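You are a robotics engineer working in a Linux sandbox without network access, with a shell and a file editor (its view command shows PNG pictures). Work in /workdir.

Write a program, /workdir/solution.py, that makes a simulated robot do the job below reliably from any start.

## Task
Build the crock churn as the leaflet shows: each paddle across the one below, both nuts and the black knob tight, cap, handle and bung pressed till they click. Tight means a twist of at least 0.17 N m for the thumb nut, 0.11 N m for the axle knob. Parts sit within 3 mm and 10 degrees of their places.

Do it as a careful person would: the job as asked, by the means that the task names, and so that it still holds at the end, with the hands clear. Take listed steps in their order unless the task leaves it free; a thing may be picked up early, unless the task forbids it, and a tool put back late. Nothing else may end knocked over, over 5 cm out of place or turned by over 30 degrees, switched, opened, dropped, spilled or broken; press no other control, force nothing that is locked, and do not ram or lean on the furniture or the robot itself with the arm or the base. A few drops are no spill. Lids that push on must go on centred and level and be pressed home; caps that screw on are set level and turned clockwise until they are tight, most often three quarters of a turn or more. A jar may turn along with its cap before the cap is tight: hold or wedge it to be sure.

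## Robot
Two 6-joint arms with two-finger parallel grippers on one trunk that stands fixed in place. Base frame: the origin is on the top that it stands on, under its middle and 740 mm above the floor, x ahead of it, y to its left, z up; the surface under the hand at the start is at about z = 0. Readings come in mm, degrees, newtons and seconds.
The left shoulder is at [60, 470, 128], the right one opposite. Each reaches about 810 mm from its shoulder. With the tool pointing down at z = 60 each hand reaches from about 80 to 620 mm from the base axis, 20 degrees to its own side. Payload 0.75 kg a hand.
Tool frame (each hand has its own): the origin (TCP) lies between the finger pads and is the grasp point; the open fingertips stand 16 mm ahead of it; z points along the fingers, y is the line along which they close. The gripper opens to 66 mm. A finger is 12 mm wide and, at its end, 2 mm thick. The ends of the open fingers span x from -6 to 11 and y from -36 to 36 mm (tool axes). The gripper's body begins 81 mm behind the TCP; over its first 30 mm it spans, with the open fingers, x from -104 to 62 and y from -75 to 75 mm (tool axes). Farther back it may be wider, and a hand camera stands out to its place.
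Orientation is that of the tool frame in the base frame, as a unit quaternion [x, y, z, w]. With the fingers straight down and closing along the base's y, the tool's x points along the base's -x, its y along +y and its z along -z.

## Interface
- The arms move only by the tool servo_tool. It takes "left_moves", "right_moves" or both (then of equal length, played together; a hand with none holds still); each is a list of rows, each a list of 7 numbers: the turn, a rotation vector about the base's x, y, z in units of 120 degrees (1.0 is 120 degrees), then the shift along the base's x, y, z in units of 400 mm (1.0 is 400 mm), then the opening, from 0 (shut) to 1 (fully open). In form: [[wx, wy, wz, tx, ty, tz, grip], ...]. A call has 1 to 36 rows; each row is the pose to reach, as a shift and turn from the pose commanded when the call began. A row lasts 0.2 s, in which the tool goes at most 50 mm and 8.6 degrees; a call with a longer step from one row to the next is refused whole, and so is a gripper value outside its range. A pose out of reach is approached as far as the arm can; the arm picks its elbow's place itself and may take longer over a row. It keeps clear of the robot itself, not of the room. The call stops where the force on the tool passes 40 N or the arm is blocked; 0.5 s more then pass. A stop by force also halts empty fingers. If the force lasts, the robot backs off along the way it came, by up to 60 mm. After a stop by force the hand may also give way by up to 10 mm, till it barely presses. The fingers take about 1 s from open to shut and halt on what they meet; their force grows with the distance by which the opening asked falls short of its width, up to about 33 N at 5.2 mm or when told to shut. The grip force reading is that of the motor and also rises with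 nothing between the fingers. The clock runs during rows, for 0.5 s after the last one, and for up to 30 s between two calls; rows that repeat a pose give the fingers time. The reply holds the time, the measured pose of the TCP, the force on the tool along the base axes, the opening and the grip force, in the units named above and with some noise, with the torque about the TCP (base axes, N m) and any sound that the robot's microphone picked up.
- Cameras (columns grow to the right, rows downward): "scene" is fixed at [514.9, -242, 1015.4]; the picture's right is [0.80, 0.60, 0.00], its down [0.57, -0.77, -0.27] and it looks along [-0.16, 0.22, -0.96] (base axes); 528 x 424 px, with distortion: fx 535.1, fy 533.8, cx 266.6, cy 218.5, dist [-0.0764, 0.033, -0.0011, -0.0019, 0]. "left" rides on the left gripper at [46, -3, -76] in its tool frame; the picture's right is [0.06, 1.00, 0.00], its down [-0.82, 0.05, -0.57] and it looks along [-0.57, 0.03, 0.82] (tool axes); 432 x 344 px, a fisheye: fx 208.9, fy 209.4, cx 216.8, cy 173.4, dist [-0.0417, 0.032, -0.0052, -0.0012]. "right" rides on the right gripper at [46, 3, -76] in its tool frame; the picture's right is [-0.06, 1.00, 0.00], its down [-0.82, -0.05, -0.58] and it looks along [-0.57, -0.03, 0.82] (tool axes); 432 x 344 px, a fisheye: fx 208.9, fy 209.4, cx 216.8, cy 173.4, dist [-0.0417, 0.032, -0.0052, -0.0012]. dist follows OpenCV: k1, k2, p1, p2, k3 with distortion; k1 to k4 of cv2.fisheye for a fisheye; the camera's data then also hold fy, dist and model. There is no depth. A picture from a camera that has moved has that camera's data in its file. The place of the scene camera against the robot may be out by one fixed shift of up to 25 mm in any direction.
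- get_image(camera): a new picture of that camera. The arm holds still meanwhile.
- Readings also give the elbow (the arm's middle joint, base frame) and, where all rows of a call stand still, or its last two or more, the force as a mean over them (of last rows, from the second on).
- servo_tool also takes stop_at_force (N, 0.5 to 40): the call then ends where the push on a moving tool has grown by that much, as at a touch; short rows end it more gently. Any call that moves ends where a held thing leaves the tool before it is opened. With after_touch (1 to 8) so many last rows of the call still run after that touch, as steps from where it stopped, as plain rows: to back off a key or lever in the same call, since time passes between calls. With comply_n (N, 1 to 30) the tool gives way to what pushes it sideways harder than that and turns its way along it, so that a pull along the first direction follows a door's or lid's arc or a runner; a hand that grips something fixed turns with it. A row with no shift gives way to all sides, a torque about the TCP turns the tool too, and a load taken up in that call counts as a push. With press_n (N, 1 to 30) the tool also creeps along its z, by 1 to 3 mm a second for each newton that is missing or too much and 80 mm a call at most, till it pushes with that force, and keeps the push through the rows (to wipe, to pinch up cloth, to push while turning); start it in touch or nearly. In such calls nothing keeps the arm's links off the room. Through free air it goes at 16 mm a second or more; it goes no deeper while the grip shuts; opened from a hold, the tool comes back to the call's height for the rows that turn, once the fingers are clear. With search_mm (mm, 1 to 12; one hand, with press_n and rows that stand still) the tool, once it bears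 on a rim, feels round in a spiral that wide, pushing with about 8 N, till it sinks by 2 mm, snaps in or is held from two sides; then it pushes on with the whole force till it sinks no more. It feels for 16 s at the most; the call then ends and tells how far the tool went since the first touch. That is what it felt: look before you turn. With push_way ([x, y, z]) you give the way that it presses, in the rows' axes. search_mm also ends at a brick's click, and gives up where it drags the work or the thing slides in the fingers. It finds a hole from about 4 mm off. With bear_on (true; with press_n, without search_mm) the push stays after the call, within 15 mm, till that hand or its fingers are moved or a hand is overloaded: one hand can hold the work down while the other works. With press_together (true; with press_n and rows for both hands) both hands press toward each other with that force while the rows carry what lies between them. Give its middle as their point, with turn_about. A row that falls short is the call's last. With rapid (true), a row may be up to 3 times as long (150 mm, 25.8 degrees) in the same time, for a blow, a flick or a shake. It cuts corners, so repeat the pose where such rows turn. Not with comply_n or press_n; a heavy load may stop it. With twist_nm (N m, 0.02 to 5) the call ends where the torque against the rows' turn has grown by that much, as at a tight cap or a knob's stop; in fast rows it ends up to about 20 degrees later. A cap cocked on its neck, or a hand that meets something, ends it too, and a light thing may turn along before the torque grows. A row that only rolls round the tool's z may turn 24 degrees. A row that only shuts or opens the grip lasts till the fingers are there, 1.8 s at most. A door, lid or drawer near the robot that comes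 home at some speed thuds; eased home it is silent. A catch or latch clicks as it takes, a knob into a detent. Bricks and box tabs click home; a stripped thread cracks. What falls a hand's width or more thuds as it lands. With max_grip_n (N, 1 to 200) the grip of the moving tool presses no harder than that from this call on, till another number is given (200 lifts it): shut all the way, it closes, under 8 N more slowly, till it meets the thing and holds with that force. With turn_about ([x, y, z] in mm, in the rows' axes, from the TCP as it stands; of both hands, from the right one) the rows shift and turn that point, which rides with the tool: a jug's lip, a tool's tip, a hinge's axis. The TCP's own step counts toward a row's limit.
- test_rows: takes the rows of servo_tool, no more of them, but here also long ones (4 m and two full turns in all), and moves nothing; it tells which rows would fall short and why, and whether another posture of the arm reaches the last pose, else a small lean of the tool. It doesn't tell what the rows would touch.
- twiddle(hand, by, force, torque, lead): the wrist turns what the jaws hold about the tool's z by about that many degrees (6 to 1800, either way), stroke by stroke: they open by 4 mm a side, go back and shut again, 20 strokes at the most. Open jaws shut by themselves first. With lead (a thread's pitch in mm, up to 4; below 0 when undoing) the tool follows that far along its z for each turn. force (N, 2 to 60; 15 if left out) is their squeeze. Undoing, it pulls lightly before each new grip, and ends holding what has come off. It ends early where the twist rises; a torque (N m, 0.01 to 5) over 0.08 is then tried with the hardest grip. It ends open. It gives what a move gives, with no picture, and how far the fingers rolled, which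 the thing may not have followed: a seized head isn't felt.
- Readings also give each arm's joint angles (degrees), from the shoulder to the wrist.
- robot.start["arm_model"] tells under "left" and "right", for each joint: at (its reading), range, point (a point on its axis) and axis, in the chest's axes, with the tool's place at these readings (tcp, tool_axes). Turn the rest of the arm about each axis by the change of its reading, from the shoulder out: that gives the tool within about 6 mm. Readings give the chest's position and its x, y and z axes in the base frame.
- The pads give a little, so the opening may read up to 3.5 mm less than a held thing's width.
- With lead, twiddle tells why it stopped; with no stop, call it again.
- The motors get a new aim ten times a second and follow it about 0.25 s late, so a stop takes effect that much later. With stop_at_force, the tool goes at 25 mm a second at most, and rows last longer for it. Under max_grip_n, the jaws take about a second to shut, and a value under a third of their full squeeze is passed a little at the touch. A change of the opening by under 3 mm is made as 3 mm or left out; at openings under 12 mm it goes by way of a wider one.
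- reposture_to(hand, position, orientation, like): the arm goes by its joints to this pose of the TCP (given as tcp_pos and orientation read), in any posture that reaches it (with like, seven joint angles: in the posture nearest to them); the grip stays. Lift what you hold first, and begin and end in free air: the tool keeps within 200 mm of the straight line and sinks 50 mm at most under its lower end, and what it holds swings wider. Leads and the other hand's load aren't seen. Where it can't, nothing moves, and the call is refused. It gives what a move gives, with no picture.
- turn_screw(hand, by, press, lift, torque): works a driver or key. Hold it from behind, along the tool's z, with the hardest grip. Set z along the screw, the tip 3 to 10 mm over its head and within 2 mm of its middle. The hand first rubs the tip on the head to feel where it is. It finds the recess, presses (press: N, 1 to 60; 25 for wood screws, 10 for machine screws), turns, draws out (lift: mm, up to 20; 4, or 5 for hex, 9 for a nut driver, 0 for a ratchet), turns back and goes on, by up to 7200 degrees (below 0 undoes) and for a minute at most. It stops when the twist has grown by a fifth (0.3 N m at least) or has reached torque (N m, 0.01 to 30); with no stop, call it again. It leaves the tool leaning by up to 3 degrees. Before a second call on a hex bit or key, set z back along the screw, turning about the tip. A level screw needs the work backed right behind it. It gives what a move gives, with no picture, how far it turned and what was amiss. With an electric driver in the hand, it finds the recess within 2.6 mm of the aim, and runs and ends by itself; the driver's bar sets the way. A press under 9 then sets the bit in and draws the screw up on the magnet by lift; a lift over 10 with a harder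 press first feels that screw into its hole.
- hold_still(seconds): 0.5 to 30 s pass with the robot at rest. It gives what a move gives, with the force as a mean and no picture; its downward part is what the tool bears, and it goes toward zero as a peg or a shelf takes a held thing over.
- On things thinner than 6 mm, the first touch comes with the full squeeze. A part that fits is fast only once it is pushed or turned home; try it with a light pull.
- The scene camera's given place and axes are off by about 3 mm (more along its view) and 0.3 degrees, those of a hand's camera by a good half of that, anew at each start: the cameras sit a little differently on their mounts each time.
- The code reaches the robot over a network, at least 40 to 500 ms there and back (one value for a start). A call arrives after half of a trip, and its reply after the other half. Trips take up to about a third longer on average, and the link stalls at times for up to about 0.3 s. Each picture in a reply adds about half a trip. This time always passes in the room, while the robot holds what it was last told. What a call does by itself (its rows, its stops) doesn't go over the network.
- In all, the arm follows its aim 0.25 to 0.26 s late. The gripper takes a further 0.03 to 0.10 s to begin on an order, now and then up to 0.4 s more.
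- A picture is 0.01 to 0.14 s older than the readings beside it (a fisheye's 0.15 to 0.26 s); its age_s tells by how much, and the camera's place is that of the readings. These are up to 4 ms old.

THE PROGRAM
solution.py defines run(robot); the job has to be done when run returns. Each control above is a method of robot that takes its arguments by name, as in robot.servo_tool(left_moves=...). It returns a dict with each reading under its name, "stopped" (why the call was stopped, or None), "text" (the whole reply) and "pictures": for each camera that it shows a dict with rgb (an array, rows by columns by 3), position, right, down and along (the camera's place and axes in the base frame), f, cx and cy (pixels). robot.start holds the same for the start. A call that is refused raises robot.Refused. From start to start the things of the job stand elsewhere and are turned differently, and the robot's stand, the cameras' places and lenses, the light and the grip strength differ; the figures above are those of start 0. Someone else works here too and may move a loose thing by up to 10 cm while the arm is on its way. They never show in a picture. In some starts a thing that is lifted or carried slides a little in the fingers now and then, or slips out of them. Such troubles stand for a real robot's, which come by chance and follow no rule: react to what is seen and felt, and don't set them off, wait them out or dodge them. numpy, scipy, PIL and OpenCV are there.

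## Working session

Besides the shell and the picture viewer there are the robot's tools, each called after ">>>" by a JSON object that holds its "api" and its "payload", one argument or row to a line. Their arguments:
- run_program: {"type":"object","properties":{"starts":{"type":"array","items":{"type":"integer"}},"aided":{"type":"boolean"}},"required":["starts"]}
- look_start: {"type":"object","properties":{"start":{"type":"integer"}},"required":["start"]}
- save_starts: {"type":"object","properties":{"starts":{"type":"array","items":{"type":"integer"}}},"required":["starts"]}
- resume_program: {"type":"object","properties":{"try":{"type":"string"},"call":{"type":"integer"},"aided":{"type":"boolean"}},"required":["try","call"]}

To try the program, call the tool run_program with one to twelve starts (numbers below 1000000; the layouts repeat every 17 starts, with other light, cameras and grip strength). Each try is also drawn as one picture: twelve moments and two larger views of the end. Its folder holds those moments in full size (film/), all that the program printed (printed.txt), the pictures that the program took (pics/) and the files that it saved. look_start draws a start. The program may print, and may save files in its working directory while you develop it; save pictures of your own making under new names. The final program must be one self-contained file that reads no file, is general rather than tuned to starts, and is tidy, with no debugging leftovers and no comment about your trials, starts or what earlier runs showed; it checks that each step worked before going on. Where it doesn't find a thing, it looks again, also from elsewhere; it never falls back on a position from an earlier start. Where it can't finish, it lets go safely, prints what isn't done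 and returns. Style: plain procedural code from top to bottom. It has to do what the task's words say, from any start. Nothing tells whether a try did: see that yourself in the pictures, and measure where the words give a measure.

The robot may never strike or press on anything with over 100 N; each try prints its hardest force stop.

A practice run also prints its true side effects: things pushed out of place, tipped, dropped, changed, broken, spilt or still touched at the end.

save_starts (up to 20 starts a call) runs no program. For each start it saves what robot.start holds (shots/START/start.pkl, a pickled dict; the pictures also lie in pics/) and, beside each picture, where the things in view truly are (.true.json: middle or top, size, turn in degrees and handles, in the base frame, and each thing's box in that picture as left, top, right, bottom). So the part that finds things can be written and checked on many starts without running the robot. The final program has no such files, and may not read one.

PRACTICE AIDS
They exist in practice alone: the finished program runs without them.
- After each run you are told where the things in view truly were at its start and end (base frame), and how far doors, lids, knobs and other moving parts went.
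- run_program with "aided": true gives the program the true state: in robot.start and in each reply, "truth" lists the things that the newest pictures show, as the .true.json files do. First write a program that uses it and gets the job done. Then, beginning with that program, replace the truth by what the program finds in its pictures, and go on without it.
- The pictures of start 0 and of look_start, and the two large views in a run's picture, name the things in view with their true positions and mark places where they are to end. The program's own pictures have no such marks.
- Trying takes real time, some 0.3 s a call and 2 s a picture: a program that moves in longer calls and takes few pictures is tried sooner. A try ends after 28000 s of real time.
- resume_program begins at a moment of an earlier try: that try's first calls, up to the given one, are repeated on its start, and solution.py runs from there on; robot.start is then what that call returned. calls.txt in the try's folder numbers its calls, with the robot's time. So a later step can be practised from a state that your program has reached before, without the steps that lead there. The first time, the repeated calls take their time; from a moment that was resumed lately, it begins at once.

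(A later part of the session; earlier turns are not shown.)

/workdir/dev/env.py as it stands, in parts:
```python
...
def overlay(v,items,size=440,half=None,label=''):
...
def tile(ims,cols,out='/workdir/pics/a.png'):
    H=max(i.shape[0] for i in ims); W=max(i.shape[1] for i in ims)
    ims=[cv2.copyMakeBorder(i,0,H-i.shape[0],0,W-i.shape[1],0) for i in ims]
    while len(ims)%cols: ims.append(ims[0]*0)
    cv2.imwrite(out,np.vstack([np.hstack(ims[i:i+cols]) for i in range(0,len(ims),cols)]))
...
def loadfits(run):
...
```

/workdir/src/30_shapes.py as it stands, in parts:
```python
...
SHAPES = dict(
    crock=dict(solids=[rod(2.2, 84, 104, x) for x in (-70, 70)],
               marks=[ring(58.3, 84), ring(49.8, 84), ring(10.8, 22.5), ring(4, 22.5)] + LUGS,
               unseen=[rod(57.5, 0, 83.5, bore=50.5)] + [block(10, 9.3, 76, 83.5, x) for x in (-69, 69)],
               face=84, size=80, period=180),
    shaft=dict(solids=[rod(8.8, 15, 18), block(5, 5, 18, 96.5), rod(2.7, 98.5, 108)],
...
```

View /workdir/pics/a.png

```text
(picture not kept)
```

```bash
cd /workdir; awk '/----- 8 pinion/{f=1} /----- 9 cap/{f=0} f' runs/034_start245/trace.txt | grep -v "settle\|travel\| dip " | cut -c1-150; echo;  awk '/----- 13 bung/{f=1} f' runs/034_start241/trace.txt | grep -v "settle\|travel" | cut -c1-190
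```

```text
----- 8 pinion
 960.6 #573 plan_way pinion left cost 63 relay gap 50
 966.6 #575 see_lying pinion True 0.64 [153.5 -68.5 0.0 | tilt 0.0 0.0 yaw 72.1]
 966.6 #575 plan_way pinion left cost 64 relay gap 50
 970.3 #577 see_lying pinion True 0.65 [153.5 -68.5 0.0 | tilt 0.0 0.0 yaw 72.3]
 974.0 #580 see_lying pinion True 0.55 [153.7 -68.7 0.0 | tilt 0.0 0.0 yaw 72.8]
 977.5 #582 set_jaws 0.0 -> 27.2 
 979.7 #583 go left miss [-0.8 -1.9 -0. ] F [1.4, -4.6, -1.8] [152.0 -70.9 31.3 | tilt 0.6 0.6 yaw 73.6] 
 979.7 #584 see_held pinion 0.51 [ 2.16  0.07 17.06] rot [  3.4   1.5 -57.6] gap 27.2
 983.7 #586 see_held pinion 0.55 [ 2.43  0.21 18.05] rot [  6.    0.4 -55.6] gap 27.2
 985.4 #587 go left miss [-1.3 -0.4 -0.4] F [0.8, -2.7, -0.3] [206.1 65.5 3.6 | tilt -0.2 0.0 yaw 15.6] 
 987.4 #588 go left miss [-1.1 -0.3  2.9] F [0.3, -4.9, 7.2] [206.2 65.6 -0.1 | tilt 0.2 -0.2 yaw 15.5] 
 988.3 #589 set_jaws 42.0 -> 41.9 
 990.5 #590 go left miss [-0.5 -3.1  2.4] F [-1.0, 4.5, -3.1]  
 990.5 #590 plan_way pinion right cost 36 
1002.8 #595 see_lying pinion True 0.64 [204.4 65.6 0.0 | tilt 0.0 0.0 yaw 14.0]
1006.3 #598 see_lying pinion True 0.56 [205.1 65.6 0.0 | tilt 0.0 0.0 yaw 13.9]
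1009.8 #600 set_jaws 0.0 -> 26.8 
1011.8 #601 go right miss [-2.7 -1.1 -2.6] F [1.0, 2.3, -3.4] [202.1 64.9 26.4 | tilt 0.7 0.1 yaw 13.8] 
1011.8 #602 see_held pinion 0.68 [ 0.53 -0.28 23.27] rot [ 0.9 -1.6 90.2] gap 26.8
1015.3 #604 see_held pinion 0.63 [ 0.19 -0.26 23.79] rot [ 0.6 -1.7 90.1] gap 26.8
1015.3 #604 see_landmark 0.75 [321.  -65.  134.    8.1]
1015.3 #604 see_built shaft 0.52 [-0.4 -0.6 8.0 | tilt 1.0 -1.1 yaw 3.3]
1019.3 #607 see_held pinion 0.68 [-0.03 -0.35 23.92] rot [-0.1 -2.  90.1] gap 26.8
1019.3 #607 see_landmark 0.76 [321.  -64.5 134.2   7.4]
1019.3 #607 see_built shaft 0.00 [-0.4 -0.6 8.0 | tilt 1.0 -1.1 yaw 3.3]
1025.0 #609 touch pinion 0 0 -> 8.0 (entry 10.0)
1027.5 #611 see_held pinion 0.69 [-0.13 -0.34 23.93] rot [-0.4 -2.  90.2] gap 26.8
1027.5 #611 see_landmark 0.82 [320.5 -64.9 134.5   7.5]
1027.5 #611 see_built shaft 0.57 [-0.4 -0.6 8.0 | tilt 0.9 -1.1 yaw 3.3]
1033.1 #613 touch pinion 0 0 -> 8.0 (entry 10.0)
1035.5 #615 see_held pinion 0.70 [-0.28 -0.39 23.94] rot [-0.9 -2.1 90.3] gap 26.8
1035.5 #615 see_landmark 0.80 [320.3 -65.1 134.6   7.5]
1035.5 #615 see_built shaft 0.51 [-0.4 -0.5 8.0 | tilt 0.8 0.1 yaw 3.4]
1041.3 #617 touch pinion 1.1 0 -> 7.8 (entry 10.0)
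1043.7 #619 see_held pinion 0.72 [-0.28 -0.46 23.83] rot [-1.  -2.3 90.5] gap 26.8
1043.7 #619 see_landmark 0.77 [320.6 -64.8 134.5   7.5]
1043.7 #619 see_built shaft 0.00 [-0.4 -0.5 8.0 | tilt 0.8 0.1 yaw 3.4]
1049.3 #621 touch pinion -1.1 0 -> 7.5 (entry 10.0)
1051.7 #623 see_held pinion 0.71 [-0.34 -0.43 23.84] rot [-1.  -2.4 90.6] gap 26.8
1051.7 #623 see_landmark 0.77 [320.8 -65.2 134.6   7.6]
1051.7 #623 see_built shaft 0.00 [-0.4 -0.5 8.0 | tilt 0.8 0.1 yaw 3.4]
1057.5 #625 touch pinion 0 1.1 -> 7.3 (entry 10.0)
1060.0 #627 see_held pinion 0.66 [-0.74 -0.45 23.54] rot [-2.9 -2.5 91. ] gap 26.8
1060.0 #627 see_landmark 0.79 [320.3 -64.7 134.5   7.6]
1060.0 #627 see_built shaft 0.00 [-0.4 -0.5 8.0 | tilt 0.8 0.1 yaw 3.4]
1069.9 #631 touch pinion 0 -1.1 -> 7.5 (entry 10.0)
1072.5 #633 see_held pinion 0.67 [-0.72 -0.45 23.28] rot [-3.7 -2.5 90.8] gap 26.8
1072.5 #633 see_landmark 0.79 [320.2 -64.6 134.5   7.6]
1072.5 #633 see_built shaft 0.50 [-1.0 -0.6 8.0 | tilt 0.9 0.2 yaw 3.5]
1078.1 #635 touch pinion 0 0 -> 7.4 (entry 10.0)
1080.5 #637 see_held pinion 0.65 [-0.63 -0.49 23.2 ] rot [-3.3 -2.5 91.1] gap 26.8
1080.5 #637 see_landmark 0.75 [319.6 -65.4 134.6   7.6]
1080.5 #637 see_built shaft 0.00 [-1.0 -0.6 8.0 | tilt 0.9 0.2 yaw 3.5]
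1084.0 #638 touch pinion 2 0 -> 9.5 (entry 10.0)
1086.4 #640 see_held pinion 0.65 [-0.66 -0.47 23.14] rot [-3.5 -2.5 91.1] gap 26.8
1086.4 #640 see_landmark 0.78 [321.  -65.  134.5   7.6]
1086.4 #640 see_built shaft 0.00 [-1.0 -0.6 8.0 | tilt 0.9 0.2 yaw 3.5]
1092.3 #642 touch pinion -2 0 -> 7.3 (entry 10.0)
TROUBLE the pinion does not go on @ 1094.9 #643 put_in/engage []
Trouble with the pinion: the pinion does not go on.
1096.5 #644 go right miss [ 0.6 -1.8  2.7] F [3.4, 5.7, 1.0] [1.0 -3.4 138.7 | tilt 0.2 3.7 yaw 3.5] 
1100.5 #646 see_held pinion 0.62 [-0.72 -0.34 23.6 ] rot [-2.3 -1.7 90.9] gap 26.8
1102.6 #647 go right miss [-0.2 -1.9 -1. ] F [0.9, 3.1, 0.2] [206.3 64.6 3.0 | tilt -0.0 0.1 yaw 15.4] 
1104.6 #648 go right miss [-1.8 -0.3 -0.5] F [-1.1, -9.2, -0.5] [204.7 66.4 -3.5 | tilt 0.3 -0.1 yaw 15.4] 
1105.5 #649 set_jaws 42.0 -> 41.9 
1107.8 #650 go right miss [ 1.  -0.8  0.8] F [1.6, 4.8, -2.1]  
1108.6 #651 set_jaws 41.9 -> 41.9 
1111.2 #652 go right miss [ 0.4 -0.8  1.9] F [1.0, 2.2, -1.8]  
1111.2 #652 recover lying finished False
1111.2 #652 plan_way pinion right cost 36 
1112.8 #654 see_lying pinion True 0.65 [205.0 67.5 0.0 | tilt 0.0 0.0 yaw 15.8]
1116.7 #657 see_lying pinion True 0.55 [204.3 68.2 0.0 | tilt 0.0 0.0 yaw 15.7]
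1120.2 #659 set_jaws 0.0 -> 27.2 
1122.1 #660 go right miss [-0.4 -0.3 -1. ] F [0.5, 8.6, -3.4] [203.5 69.0 28.8 | tilt -0.1 -0.2 yaw 15.8] 
1122.1 #661 see_held pinion 0.65 [ 1.99 -0.03 22.49] rot [ 2.5  0.2 90.5] gap 27.2
1125.6 #663 see_held pinion 0.64 [ 1.68 -0.03 22.74] rot [ 1.8  0.1 89.9] gap 27.2
1125.6 #663 see_landmark 0.77 [320.9 -64.4 134.    7.6]
1125.6 #663 see_built shaft 0.52 [-0.9 -1.0 8.0 | tilt 0.8 0.6 yaw 3.5]
1129.5 #666 see_held pinion 0.66 [ 1.32 -0.12 22.87] rot [ 0.5 -0.3 90.3] gap 27.2
1129.5 #666 see_landmark 0.73 [320.8 -64.2 134.3   8. ]
1129.5 #666 see_built shaft 0.00 [-0.9 -1.0 8.0 | tilt 0.8 0.6 yaw 3.5]
1139.3 #670 touch pinion 0 0 -> -0.2 (entry 10.0)
1140.8 #671 go right miss [0.3 0.7 0.9] F [-1.7, -3.2, -0.3] [-0.5 -0.8 92.9 | tilt 1.3 -0.0 yaw 3.5] 
1141.8 #672 set_jaws 36.0 -> 36.2 
1144.1 #673 go right miss [ 1.2 -1.2  1.7] F [4.1, 6.1, -0.5]  
1145.9 #675 see_landmark 0.82 [320.7 -64.1 134.5   7.9]
1145.9 #675 see_built pinion 0.75 [0.3 -1.6 93.7 | tilt 0.8 0.4 yaw 3.3]
1145.9 #675 check pinion None TRUTH 
== CHECKPOINT pinion call 674 t 1145.9

----- 13 bung
1506.6 #949 plan_way bung left cost 79 
1518.1 #953 see_lying bung True 0.68 [307.9 -34.0 0.0 | tilt 0.0 0.0 yaw -127.5]
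1522.0 #955 dip h 14.0 at 12.6 err 0.84 -0.43 -> tool [302.0 -31.4 41.0 | tilt 3.3 -1.3 yaw -22.5] Fz -1 
1522.0 #956 see_lying bung True 0.63 [307.6 -33.8 0.0 | tilt 0.0 0.0 yaw -127.4]
1524.3 #957 dip h 0.0 at 0.5 err -0.57 0.64 -> tool [303.4 -32.8 28.8 | tilt 5.2 -2.2 yaw -22.5] Fz -0 
1525.6 #958 set_jaws 0.0 -> 22.3 
1527.7 #959 go left miss [ 0.1 -0.4 -3.9] F [0.0, 0.1, -4.0] [308.8 -34.6 25.6 | tilt -0.8 0.2 yaw -127.3] 
1527.7 #960 see_held bung 0.74 [ 0.74 -0.05 29.34] rot [ -5.4  -0.3 105.1] gap 22.3
1535.2 #963 see_held bung 0.71 [ 0.83 -0.03 29.42] rot [ -4.9  -0.3 105.1] gap 22.3
1535.2 #963 see_landmark 0.81 [308.3 -58.2 127.5  11.7]
1539.2 #965 dip h 8.0 at 8.8 err 0.03 1.02 -> [0.4 -36.2 114.8 | tilt 0.8 -0.7 yaw 45.1] Fz -4 
1539.2 #966 see_held bung 0.64 [ 0.76 -0.08 29.34] rot [ -5.4  -0.3 105.1] gap 22.3
1539.2 #966 see_landmark 0.81 [308.3 -58.9 127.6  11.9]
1542.3 #967 dip h -7.0 at -1.9 err 0.64 0.01 -> [-0.5 -36.8 104.1 | tilt -0.2 -0.0 yaw 45.0] Fz 8 
1542.3 #967 touch bung 0 0 -> 6.1 (entry 8.0)
1544.3 #968 dip h -2.0 at 5.8 err 1.61 0.08 -> [-0.8 -36.6 103.8 | tilt -0.4 -0.1 yaw 44.9] Fz -2 
1546.2 #969 bear_down 4 [-1.2 -36.5 104.0 | tilt -0.2 -0.0 yaw 45.0] F [5.0, -9.3, 11.7] gap 22.3 
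1548.0 #970 bear_down 0 [-1.2 -36.4 104.1 | tilt -0.1 -0.1 yaw 45.0] F [8.2, -13.3, 7.6] gap 22.3 
1549.0 #971 set_jaws 32.0 -> 32.4 
1551.1 #972 go left miss [-0.1  0.7 -9.1] F [10.2, -19.2, 4.8]  
1562.0 #977 see_landmark 0.77 [309.  -56.6 127.4  12. ]
1562.0 #977 see_built bung 0.57 [0.4 -36.9 104.4 | tilt -3.5 1.2 yaw 45.1]
1563.6 #978 set_jaws 0.0 -> 0.0 
1566.6 #980 dip h 10.0 at 9.9 err 0.78 0.41 -> tool [0.3 -38.5 151.4 | tilt 0.2 -0.9 yaw 109.9] Fz -2 
1569.1 #981 dip h -4.0 at 0.5 err 0.50 -1.46 -> tool [-1.0 -40.0 141.9 | tilt -0.5 -0.0 yaw 109.9] Fz -5 
1570.9 #982 bear_down 4 tool [-1.1 -39.9 141.7 | tilt -0.5 -0.0 yaw 109.9] F [6.5, 10.4, 10.2] gap 0.0 
1572.7 #983 bear_down 7 tool [-1.3 -39.9 141.7 | tilt -0.5 -0.0 yaw 109.9] F [-1.0, -2.2, 7.2] gap 0.0 
1574.6 #984 bear_down 10 tool [-3.6 -40.7 139.8 | tilt -0.4 0.0 yaw 110.0] F [-4.6, -8.4, 6.7] gap 0.0 
1576.4 #985 bear_down 13 tool [-4.0 -40.7 139.4 | tilt -0.5 0.1 yaw 109.9] F [-1.9, -4.1, 14.2] gap 0.0 
1578.2 #986 bear_down 16 tool [-4.3 -41.0 139.5 | tilt -0.4 0.0 yaw 109.9] F [-2.7, -4.6, 17.7] gap 0.0 
1580.1 #987 bear_down 19 tool [-4.6 -41.2 139.2 | tilt -0.4 0.0 yaw 109.9] F [2.5, 4.7, 25.7] gap 0.0 
1581.9 #988 bear_down 22 tool [-4.7 -41.1 139.0 | tilt -0.5 0.1 yaw 109.9] F [-1.3, -2.3, 27.7] gap 0.0 
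1583.7 #989 bear_down 25 tool [-4.8 -40.9 138.7 | tilt -0.7 0.1 yaw 109.9] F [-3.4, -7.1, 29.0] gap 0.0 
1584.8 #990 bear_down 28 tool [-7.4 -42.3 138.7 | tilt -0.8 -0.0 yaw 109.5] F [-2.5, -5.4, -1.6] gap 0.0 ['stops so far: 1, the hardest at 40 N', 'stopped in row 3 (right hand): the force on
1586.7 #991 bear_down 0 tool [-7.5 -41.4 143.5 | tilt -0.6 -0.2 yaw 109.5] F [2.4, 5.0, -3.5] gap 0.0 ['stops so far: 1, the hardest at 40 N']
1588.8 #992 go right miss [-0.   0.8 11. ] F [-6.4, -9.8, -6.3]  ['stops so far: 1, the hardest at 40 N']
1591.1 #995 see_landmark 0.75 [309.1 -56.3 127.4  12. ]
1591.1 #995 see_built bung 0.54 [-0.9 -37.0 103.8 | tilt -6.9 -1.0 yaw 45.3]
1592.8 #996 set_jaws 0.0 -> 0.0 ['stops so far: 1, the hardest at 40 N']
1596.5 #998 dip h 10.0 at 9.7 err 2.63 -0.49 -> tool [-3.8 -38.0 150.4 | tilt 0.6 -0.8 yaw 109.9] Fz 1 ['stops so far: 1, the hardest at 40 N']
1598.9 #999 dip h -4.0 at 1.7 err -0.71 -0.51 -> tool [-2.5 -41.6 142.4 | tilt 0.5 -0.5 yaw 109.9] Fz -3 ['stops so far: 1, the hardest at 40 N']
1600.7 #1000 bear_down 4 tool [-3.0 -41.2 139.4 | tilt 0.4 -0.3 yaw 110.1] F [3.8, 5.5, 3.9] gap 0.0 ['stops so far: 1, the hardest at 40 N']
1602.6 #1001 bear_down 7 tool [-3.0 -41.1 139.4 | tilt 0.4 -0.4 yaw 110.0] F [-0.1, -0.8, 5.8] gap 0.0 ['stops so far: 1, the hardest at 40 N']
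1604.4 #1002 bear_down 10 tool [-3.1 -41.0 139.3 | tilt 0.4 -0.4 yaw 110.0] F [1.5, 1.2, 11.3] gap 0.0 ['stops so far: 1, the hardest at 40 N']
1606.2 #1003 bear_down 13 tool [-3.2 -40.8 139.3 | tilt 0.4 -0.4 yaw 110.0] F [4.0, 6.8, 18.9] gap 0.0 ['stops so far: 1, the hardest at 40 N']
1608.0 #1004 bear_down 16 tool [-3.0 -40.4 139.4 | tilt 0.4 -0.4 yaw 110.0] F [2.7, 4.2, 19.5] gap 0.0 ['stops so far: 1, the hardest at 40 N']
1609.9 #1005 bear_down 19 tool [-3.2 -40.3 139.1 | tilt 0.5 -0.6 yaw 110.0] F [9.7, 14.5, 29.7] gap 0.0 ['stops so far: 1, the hardest at 40 N']
1611.7 #1006 bear_down 22 tool [-3.5 -40.1 138.8 | tilt 0.6 -0.5 yaw 109.9] F [10.4, 15.4, 33.7] gap 0.0 ['stops so far: 1, the hardest at 40 N']
1613.5 #1007 bear_down 0 tool [-5.6 -35.3 139.2 | tilt 0.2 0.8 yaw 109.8] F [0.1, 0.8, -1.6] gap 0.0 ['stops so far: 1, the hardest at 40 N']
1615.6 #1008 go right miss [-0.1  1.3  1.5] F [2.1, 3.1, 0.7]  ['stops so far: 1, the hardest at 40 N']
TROUBLE the bung does not click @ 1615.6 #1008 put_in/press_home ['stops so far: 1, the hardest at 40 N']
Trouble with the bung: the bung does not click.
1616.4 #1009 set_jaws 0.0 -> 0.0 ['stops so far: 1, the hardest at 40 N']
1619.1 #1010 go right miss [-0.3  0.2  2.3] F [6.0, 9.1, 5.4]  ['stops so far: 1, the hardest at 40 N']
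1620.9 #1012 see_landmark 0.63 [308.8 -57.1 127.4  11.9]
1620.9 #1012 see_built bung 0.45 [-2.0 -38.3 99.4 | tilt 0.5 3.7 yaw 44.9]
1620.9 #1012 see_built bung 0.45 [-2.2 -37.8 102.5 | tilt 1.5 4.1 yaw 44.9]
1620.9 #1012 see_built bung 0.44 [-2.7 -36.3 109.0 | tilt -1.7 3.7 yaw 45.0]
1620.9 #1012 look_at_seat 0.45 [-2.0 -38.3 99.4 | tilt 0.5 3.7 yaw 44.9]
1626.9 #1015 see_landmark 0.71 [307.7 -57.8 127.4  12.2]
1657.3 #1034 survey cpu 108 
1657.3 #1034 recover built finished False
1670.2 #1038 see_landmark 0.78 [307.8 -57.3 127.4  12.2]
1670.2 #1038 see_built bung 0.52 [-3.2 -41.7 100.0 | tilt -0.3 11.5 yaw 44.4]
1672.0 #1039 set_jaws 0.0 -> 0.0 ['stops so far: 1, the hardest at 40 N']
1675.1 #1041 dip h 10.0 at 10.1 err 0.33 0.01 -> tool [-2.5 -40.1 146.7 | tilt 0.9 -1.2 yaw 109.7] Fz -2 ['stops so far: 1, the hardest at 40 N']
1677.5 #1042 dip h -4.0 at 2.9 err -0.94 0.02 -> tool [-2.0 -41.6 139.5 | tilt 0.7 -0.8 yaw 110.1] Fz -1 ['stops so far: 1, the hardest at 40 N']
1679.3 #1043 bear_down 4 tool [-2.1 -41.4 139.3 | tilt 0.8 -0.9 yaw 110.1] F [7.3, 10.8, 10.0] gap 0.0 ['stops so far: 1, the hardest at 40 N']
1681.2 #1044 bear_down 7 tool [-2.1 -41.4 139.3 | tilt 0.8 -1.1 yaw 110.0] F [5.8, 12.2, 14.3] gap 0.0 ['stops so far: 1, the hardest at 40 N']
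1683.0 #1045 bear_down 10 tool [-2.1 -41.2 139.4 | tilt 0.8 -1.1 yaw 110.0] F [-1.4, -0.7, 8.1] gap 0.0 ['stops so far: 1, the hardest at 40 N']
1684.8 #1046 bear_down 13 tool [-2.1 -41.1 139.3 | tilt 0.8 -1.1 yaw 110.0] F [4.2, 9.4, 18.9] gap 0.0 ['stops so far: 1, the hardest at 40 N']
1686.7 #1047 bear_down 16 tool [-2.2 -41.2 139.2 | tilt 0.8 -1.1 yaw 110.0] F [5.9, 10.5, 25.2] gap 0.0 ['stops so far: 1, the hardest at 40 N']
1688.5 #1048 bear_down 19 tool [-2.2 -41.3 139.0 | tilt 0.8 -1.1 yaw 110.0] F [8.1, 9.9, 29.2] gap 0.0 ['stops so far: 1, the hardest at 40 N']
1690.3 #1049 bear_down 22 tool [0.5 -39.6 135.4 | tilt 1.2 -0.8 yaw 110.3] F [0.6, 3.1, 25.3] gap 0.0 ['heard: snap', 'stops so far: 1, the hardest at 40 N']
1692.2 #1050 bear_down 0 tool [-2.4 -35.3 135.3 | tilt 0.4 0.1 yaw 110.3] F [7.2, 14.0, 6.0] gap 0.0 ['stops so far: 1, the hardest at 40 N']
1694.2 #1051 go right miss [-0.7  1.9 -1.2] F [-7.7, -12.0, -4.6]  ['stops so far: 1, the hardest at 40 N']
1705.0 #1056 see_landmark 0.77 [307.9 -58.5 127.1  12.3]
1705.0 #1056 see_built bung 0.76 [-0.3 -36.7 97.6 | tilt -0.3 0.2 yaw 0.0]
1705.0 #1056 check bung None TRUTH 
== CHECKPOINT bung call 1055 t 1705.0
The churn is built.
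```

```bash
cd /workdir; cat > /tmp/a.py <<'E'
exec(open('/workdir/dev/env.py').read())
L,F=loadfits('034_start245')
last={}
for f in F:
    if f['name']=='pinion' and f['call']>570 and (f['call'] not in last or f['score']>=last[f['call']]['score']): last[f['call']]=f
sel=[last[c] for c in (575,580,584,595,598,602,607,654,661,666,675) if c in last]
ims=[overlay(f['view'],[(SHAPES[f['name']],f['T'],f['others'])],300,None,'#%d %.2f'%(f['call'],f['score'])) for f in sel]
tile(ims,6)
E
python /tmp/a.py; grep -h -A8 -- "----- 8 pinion" runs/03[024]*/trace.txt | grep "see_lying" | awk '{print $4,$5,$6,$NF}' | tr '\n' ';' | cut -c1-2500
```

```text
pinion True 0.78 -179.1];pinion True 0.67 -179.3];pinion True 0.76 -177.6];pinion True 0.65 -178.5];pinion True 0.67 -178.8];pinion True 0.62 -178.8];pinion False 0.59 -173.9];pinion True 0.75 -178.0];pinion True 0.51 177.6];pinion True 0.76 -177.7];pinion True 0.64 -178.8];pinion True 0.72 -173.3];pinion True 0.68 -174.3];pinion True 0.68 -176.3];pinion True 0.64 -176.6];pinion True 0.73 -161.4];pinion True 0.62 -162.0];pinion True 0.73 -2.9];pinion True 0.64 -2.8];pinion False 0.74 -175.5];pinion True 0.76 -176.4];pinion True 0.65 -176.2];pinion True 0.67 -175.6];pinion True 0.57 -176.2];pinion True 0.77 180.0];pinion True 0.62 -179.8];pinion True 0.72 -175.9];pinion True 0.59 -175.9];pinion True 0.68 -178.2];pinion True 0.62 -178.0];pinion True 0.68 -174.4];pinion True 0.76 -174.1];pinion True 0.72 -179.8];pinion True 0.67 -179.8];pinion True 0.73 -175.7];pinion True 0.62 -176.2];pinion True 0.76 -0.2];pinion True 0.64 0.1];pinion True 0.70 -174.8];pinion True 0.63 -175.5];pinion True 0.71 -172.4];pinion True 0.59 -174.3];pinion True 0.75 -176.6];pinion True 0.59 -177.9];pinion True 0.73 -1.4];pinion True 0.71 -1.5];pinion False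 0.69 -177.2];pinion True 0.73 -174.1];pinion True 0.57 -174.1];pinion True 0.74 -172.9];pinion True 0.63 -173.6];pinion True 0.73 -179.1];pinion True 0.59 -179.5];pinion True 0.68 -177.6];pinion True 0.63 -178.9];pinion True 0.72 -177.7];pinion True 0.68 -178.6];pinion True 0.64 72.1];pinion True 0.65 72.3];pinion True 0.73 -174.9];pinion True 0.63 -175.9];
```

View /workdir/pics/a.png

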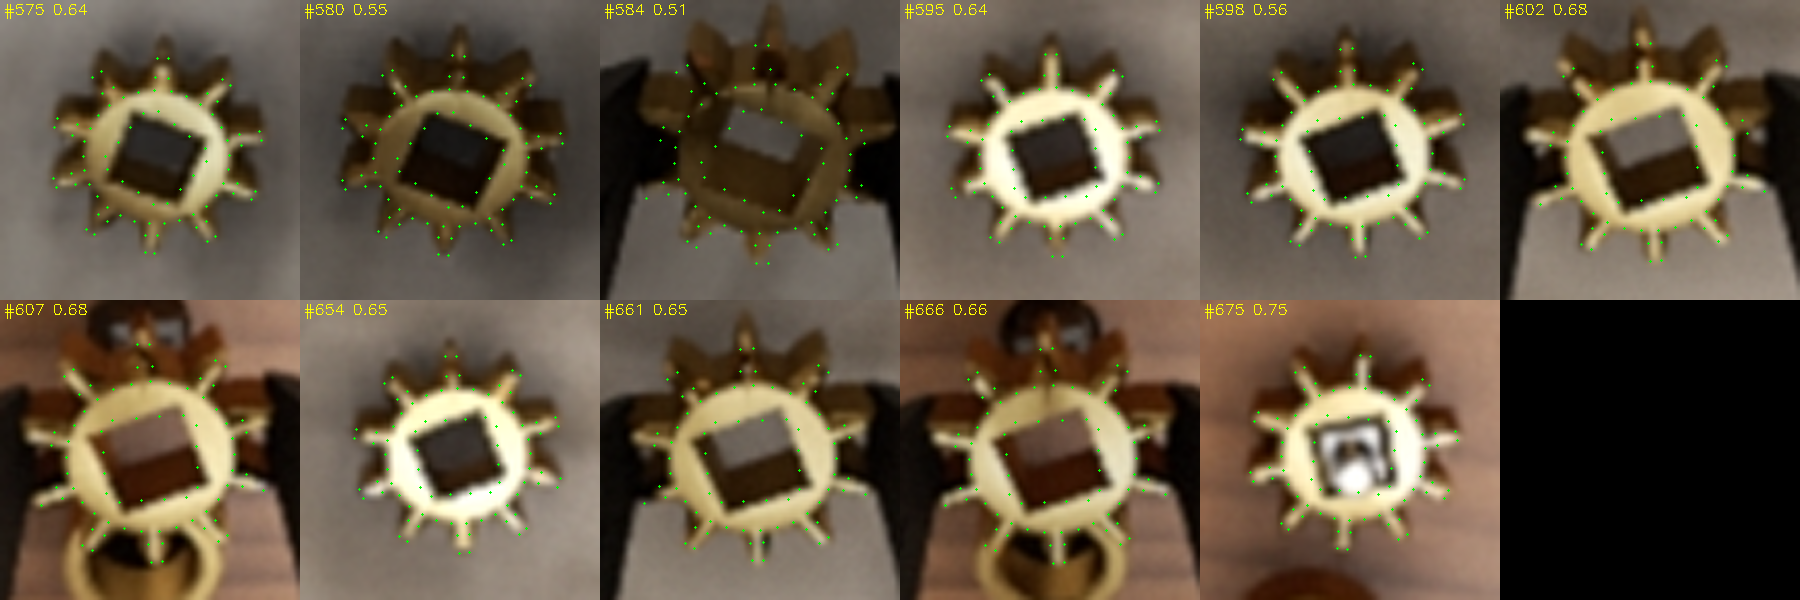

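```bash
cd /workdir; ls; wc -l src/*.py; cat mk; cat dev/u.py
```

```text
__pycache__
ck
dev
lib0.py
mk
pics
runs
shots
show
solution.py
src
start0
sum
  204 src/10_motion.py
  236 src/20_vision.py
   53 src/30_shapes.py
  191 src/40_world.py
  239 src/50_plan.py
  213 src/60_grasp.py
  195 src/65_survey.py
  351 src/70_build.py
  118 src/80_run.py
 1800 total
#!/bin/sh
cd /workdir; cat src/*.py dev/truthworld.py dev/spy.py dev/h.py dev/$1.py > solution.py; python -m py_compile solution.py
_run=run
def _L(): return ' '.join('%s %.2f %s'%(t['name'],t.get('score',0),(inv(base())@where(t))[:3,3].round().astype(int).tolist()+[round(np.degrees(yaw_of(inv(base())@where(t))))]) for t in S['things'] if t['state']=='lying')
traced('survey',lambda r,*a:'cpu %.0f %s'%(time.process_time(),_L()))
traced('find_ground',lambda r,v:'%s board %s leaflet %s'%(r,B(where(part('board'))),B(where(part('leaflet')))))
traced('get_bearings',lambda r,v:'board %s leaflet %s'%(B(where(part('board'))),B(where(part('leaflet')))))
traced('look_at_seat',lambda r,j:'%.2f %s'%(r[0],B(where(r[1]))))
traced('calibrate',lambda r,h:'%s %.2f %s'%(h,r[1],np.degrees(S['x'][SLOT[h]:][:9]).round(1)))
traced('recover',lambda r,j,t,d:'%s finished %s'%((j['thing'] or {}).get('state'),j['finished']))
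traced('plan_way',lambda r,t,j:'%s %s cost %.0f %s'%(t['name'],r.get('hand'),r['cost'],'relay gap %.0f'%r['gap'] if 'spot' in r else ''))
_put_in=put_in; _recover=recover; _insist=insist
def loud(f):
    def g(*a):
        try: return f(*a)
        except Exception as e:
            tb=[x.name for x in traceback.extract_tb(e.__traceback__) if x.name not in('g',)]
            print('TROUBLE',repr(e) if not isinstance(e,Trouble) else e,'@',now(),'#%d'%(len(LOG)-1),'/'.join(tb),extra(S['reply'])); raise
    return g
put_in=loud(_put_in); recover=loud(_recover)
def insist(job,todo):
    print('-----',14-len(todo),job['name']); r=_insist(job,todo)
    if r and CK: S['todo']=todo[1:]; checkpoint(job['name'])
    return r
def run(robot):
    robot=Spy(robot)
    try:
        if robot.start['time_s']>0:
            S['robot']=robot; restore(robot); S['calls0']=0; todo=S['todo']
            for j in todo: j['finish']=globals()[j['finish']] if isinstance(j['finish'],str) else j['finish']
            while len(todo)>LEFT and insist(todo[0],todo): todo.pop(0)
            for h in HANDS: park(h)
        else: _run(robot)
        look('scene')
    except Exception: print(traceback.format_exc()); _print('CRASH',traceback.format_exc()[-300:])
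    finally: dump()
def checkpoint(tag):
    d={k:v for k,v in S.items() if k not in('robot',)}; d['todo']=[dict(j,finish=j['finish'].__name__) for j in d['todo']]
    n=max(i for i,x in enumerate(LOG) if 'left_tcp_pos' in x[2])
    pickle.dump(d,open('/workdir/ck/%s.pkl'%key(S['reply']),'wb')); print('== CHECKPOINT',tag,'call',n,'t',now())
CK=True; LEFT=0
traced('find_stud',lambda r,j:'%s'%part('crock')['pose'][:2,3])
```

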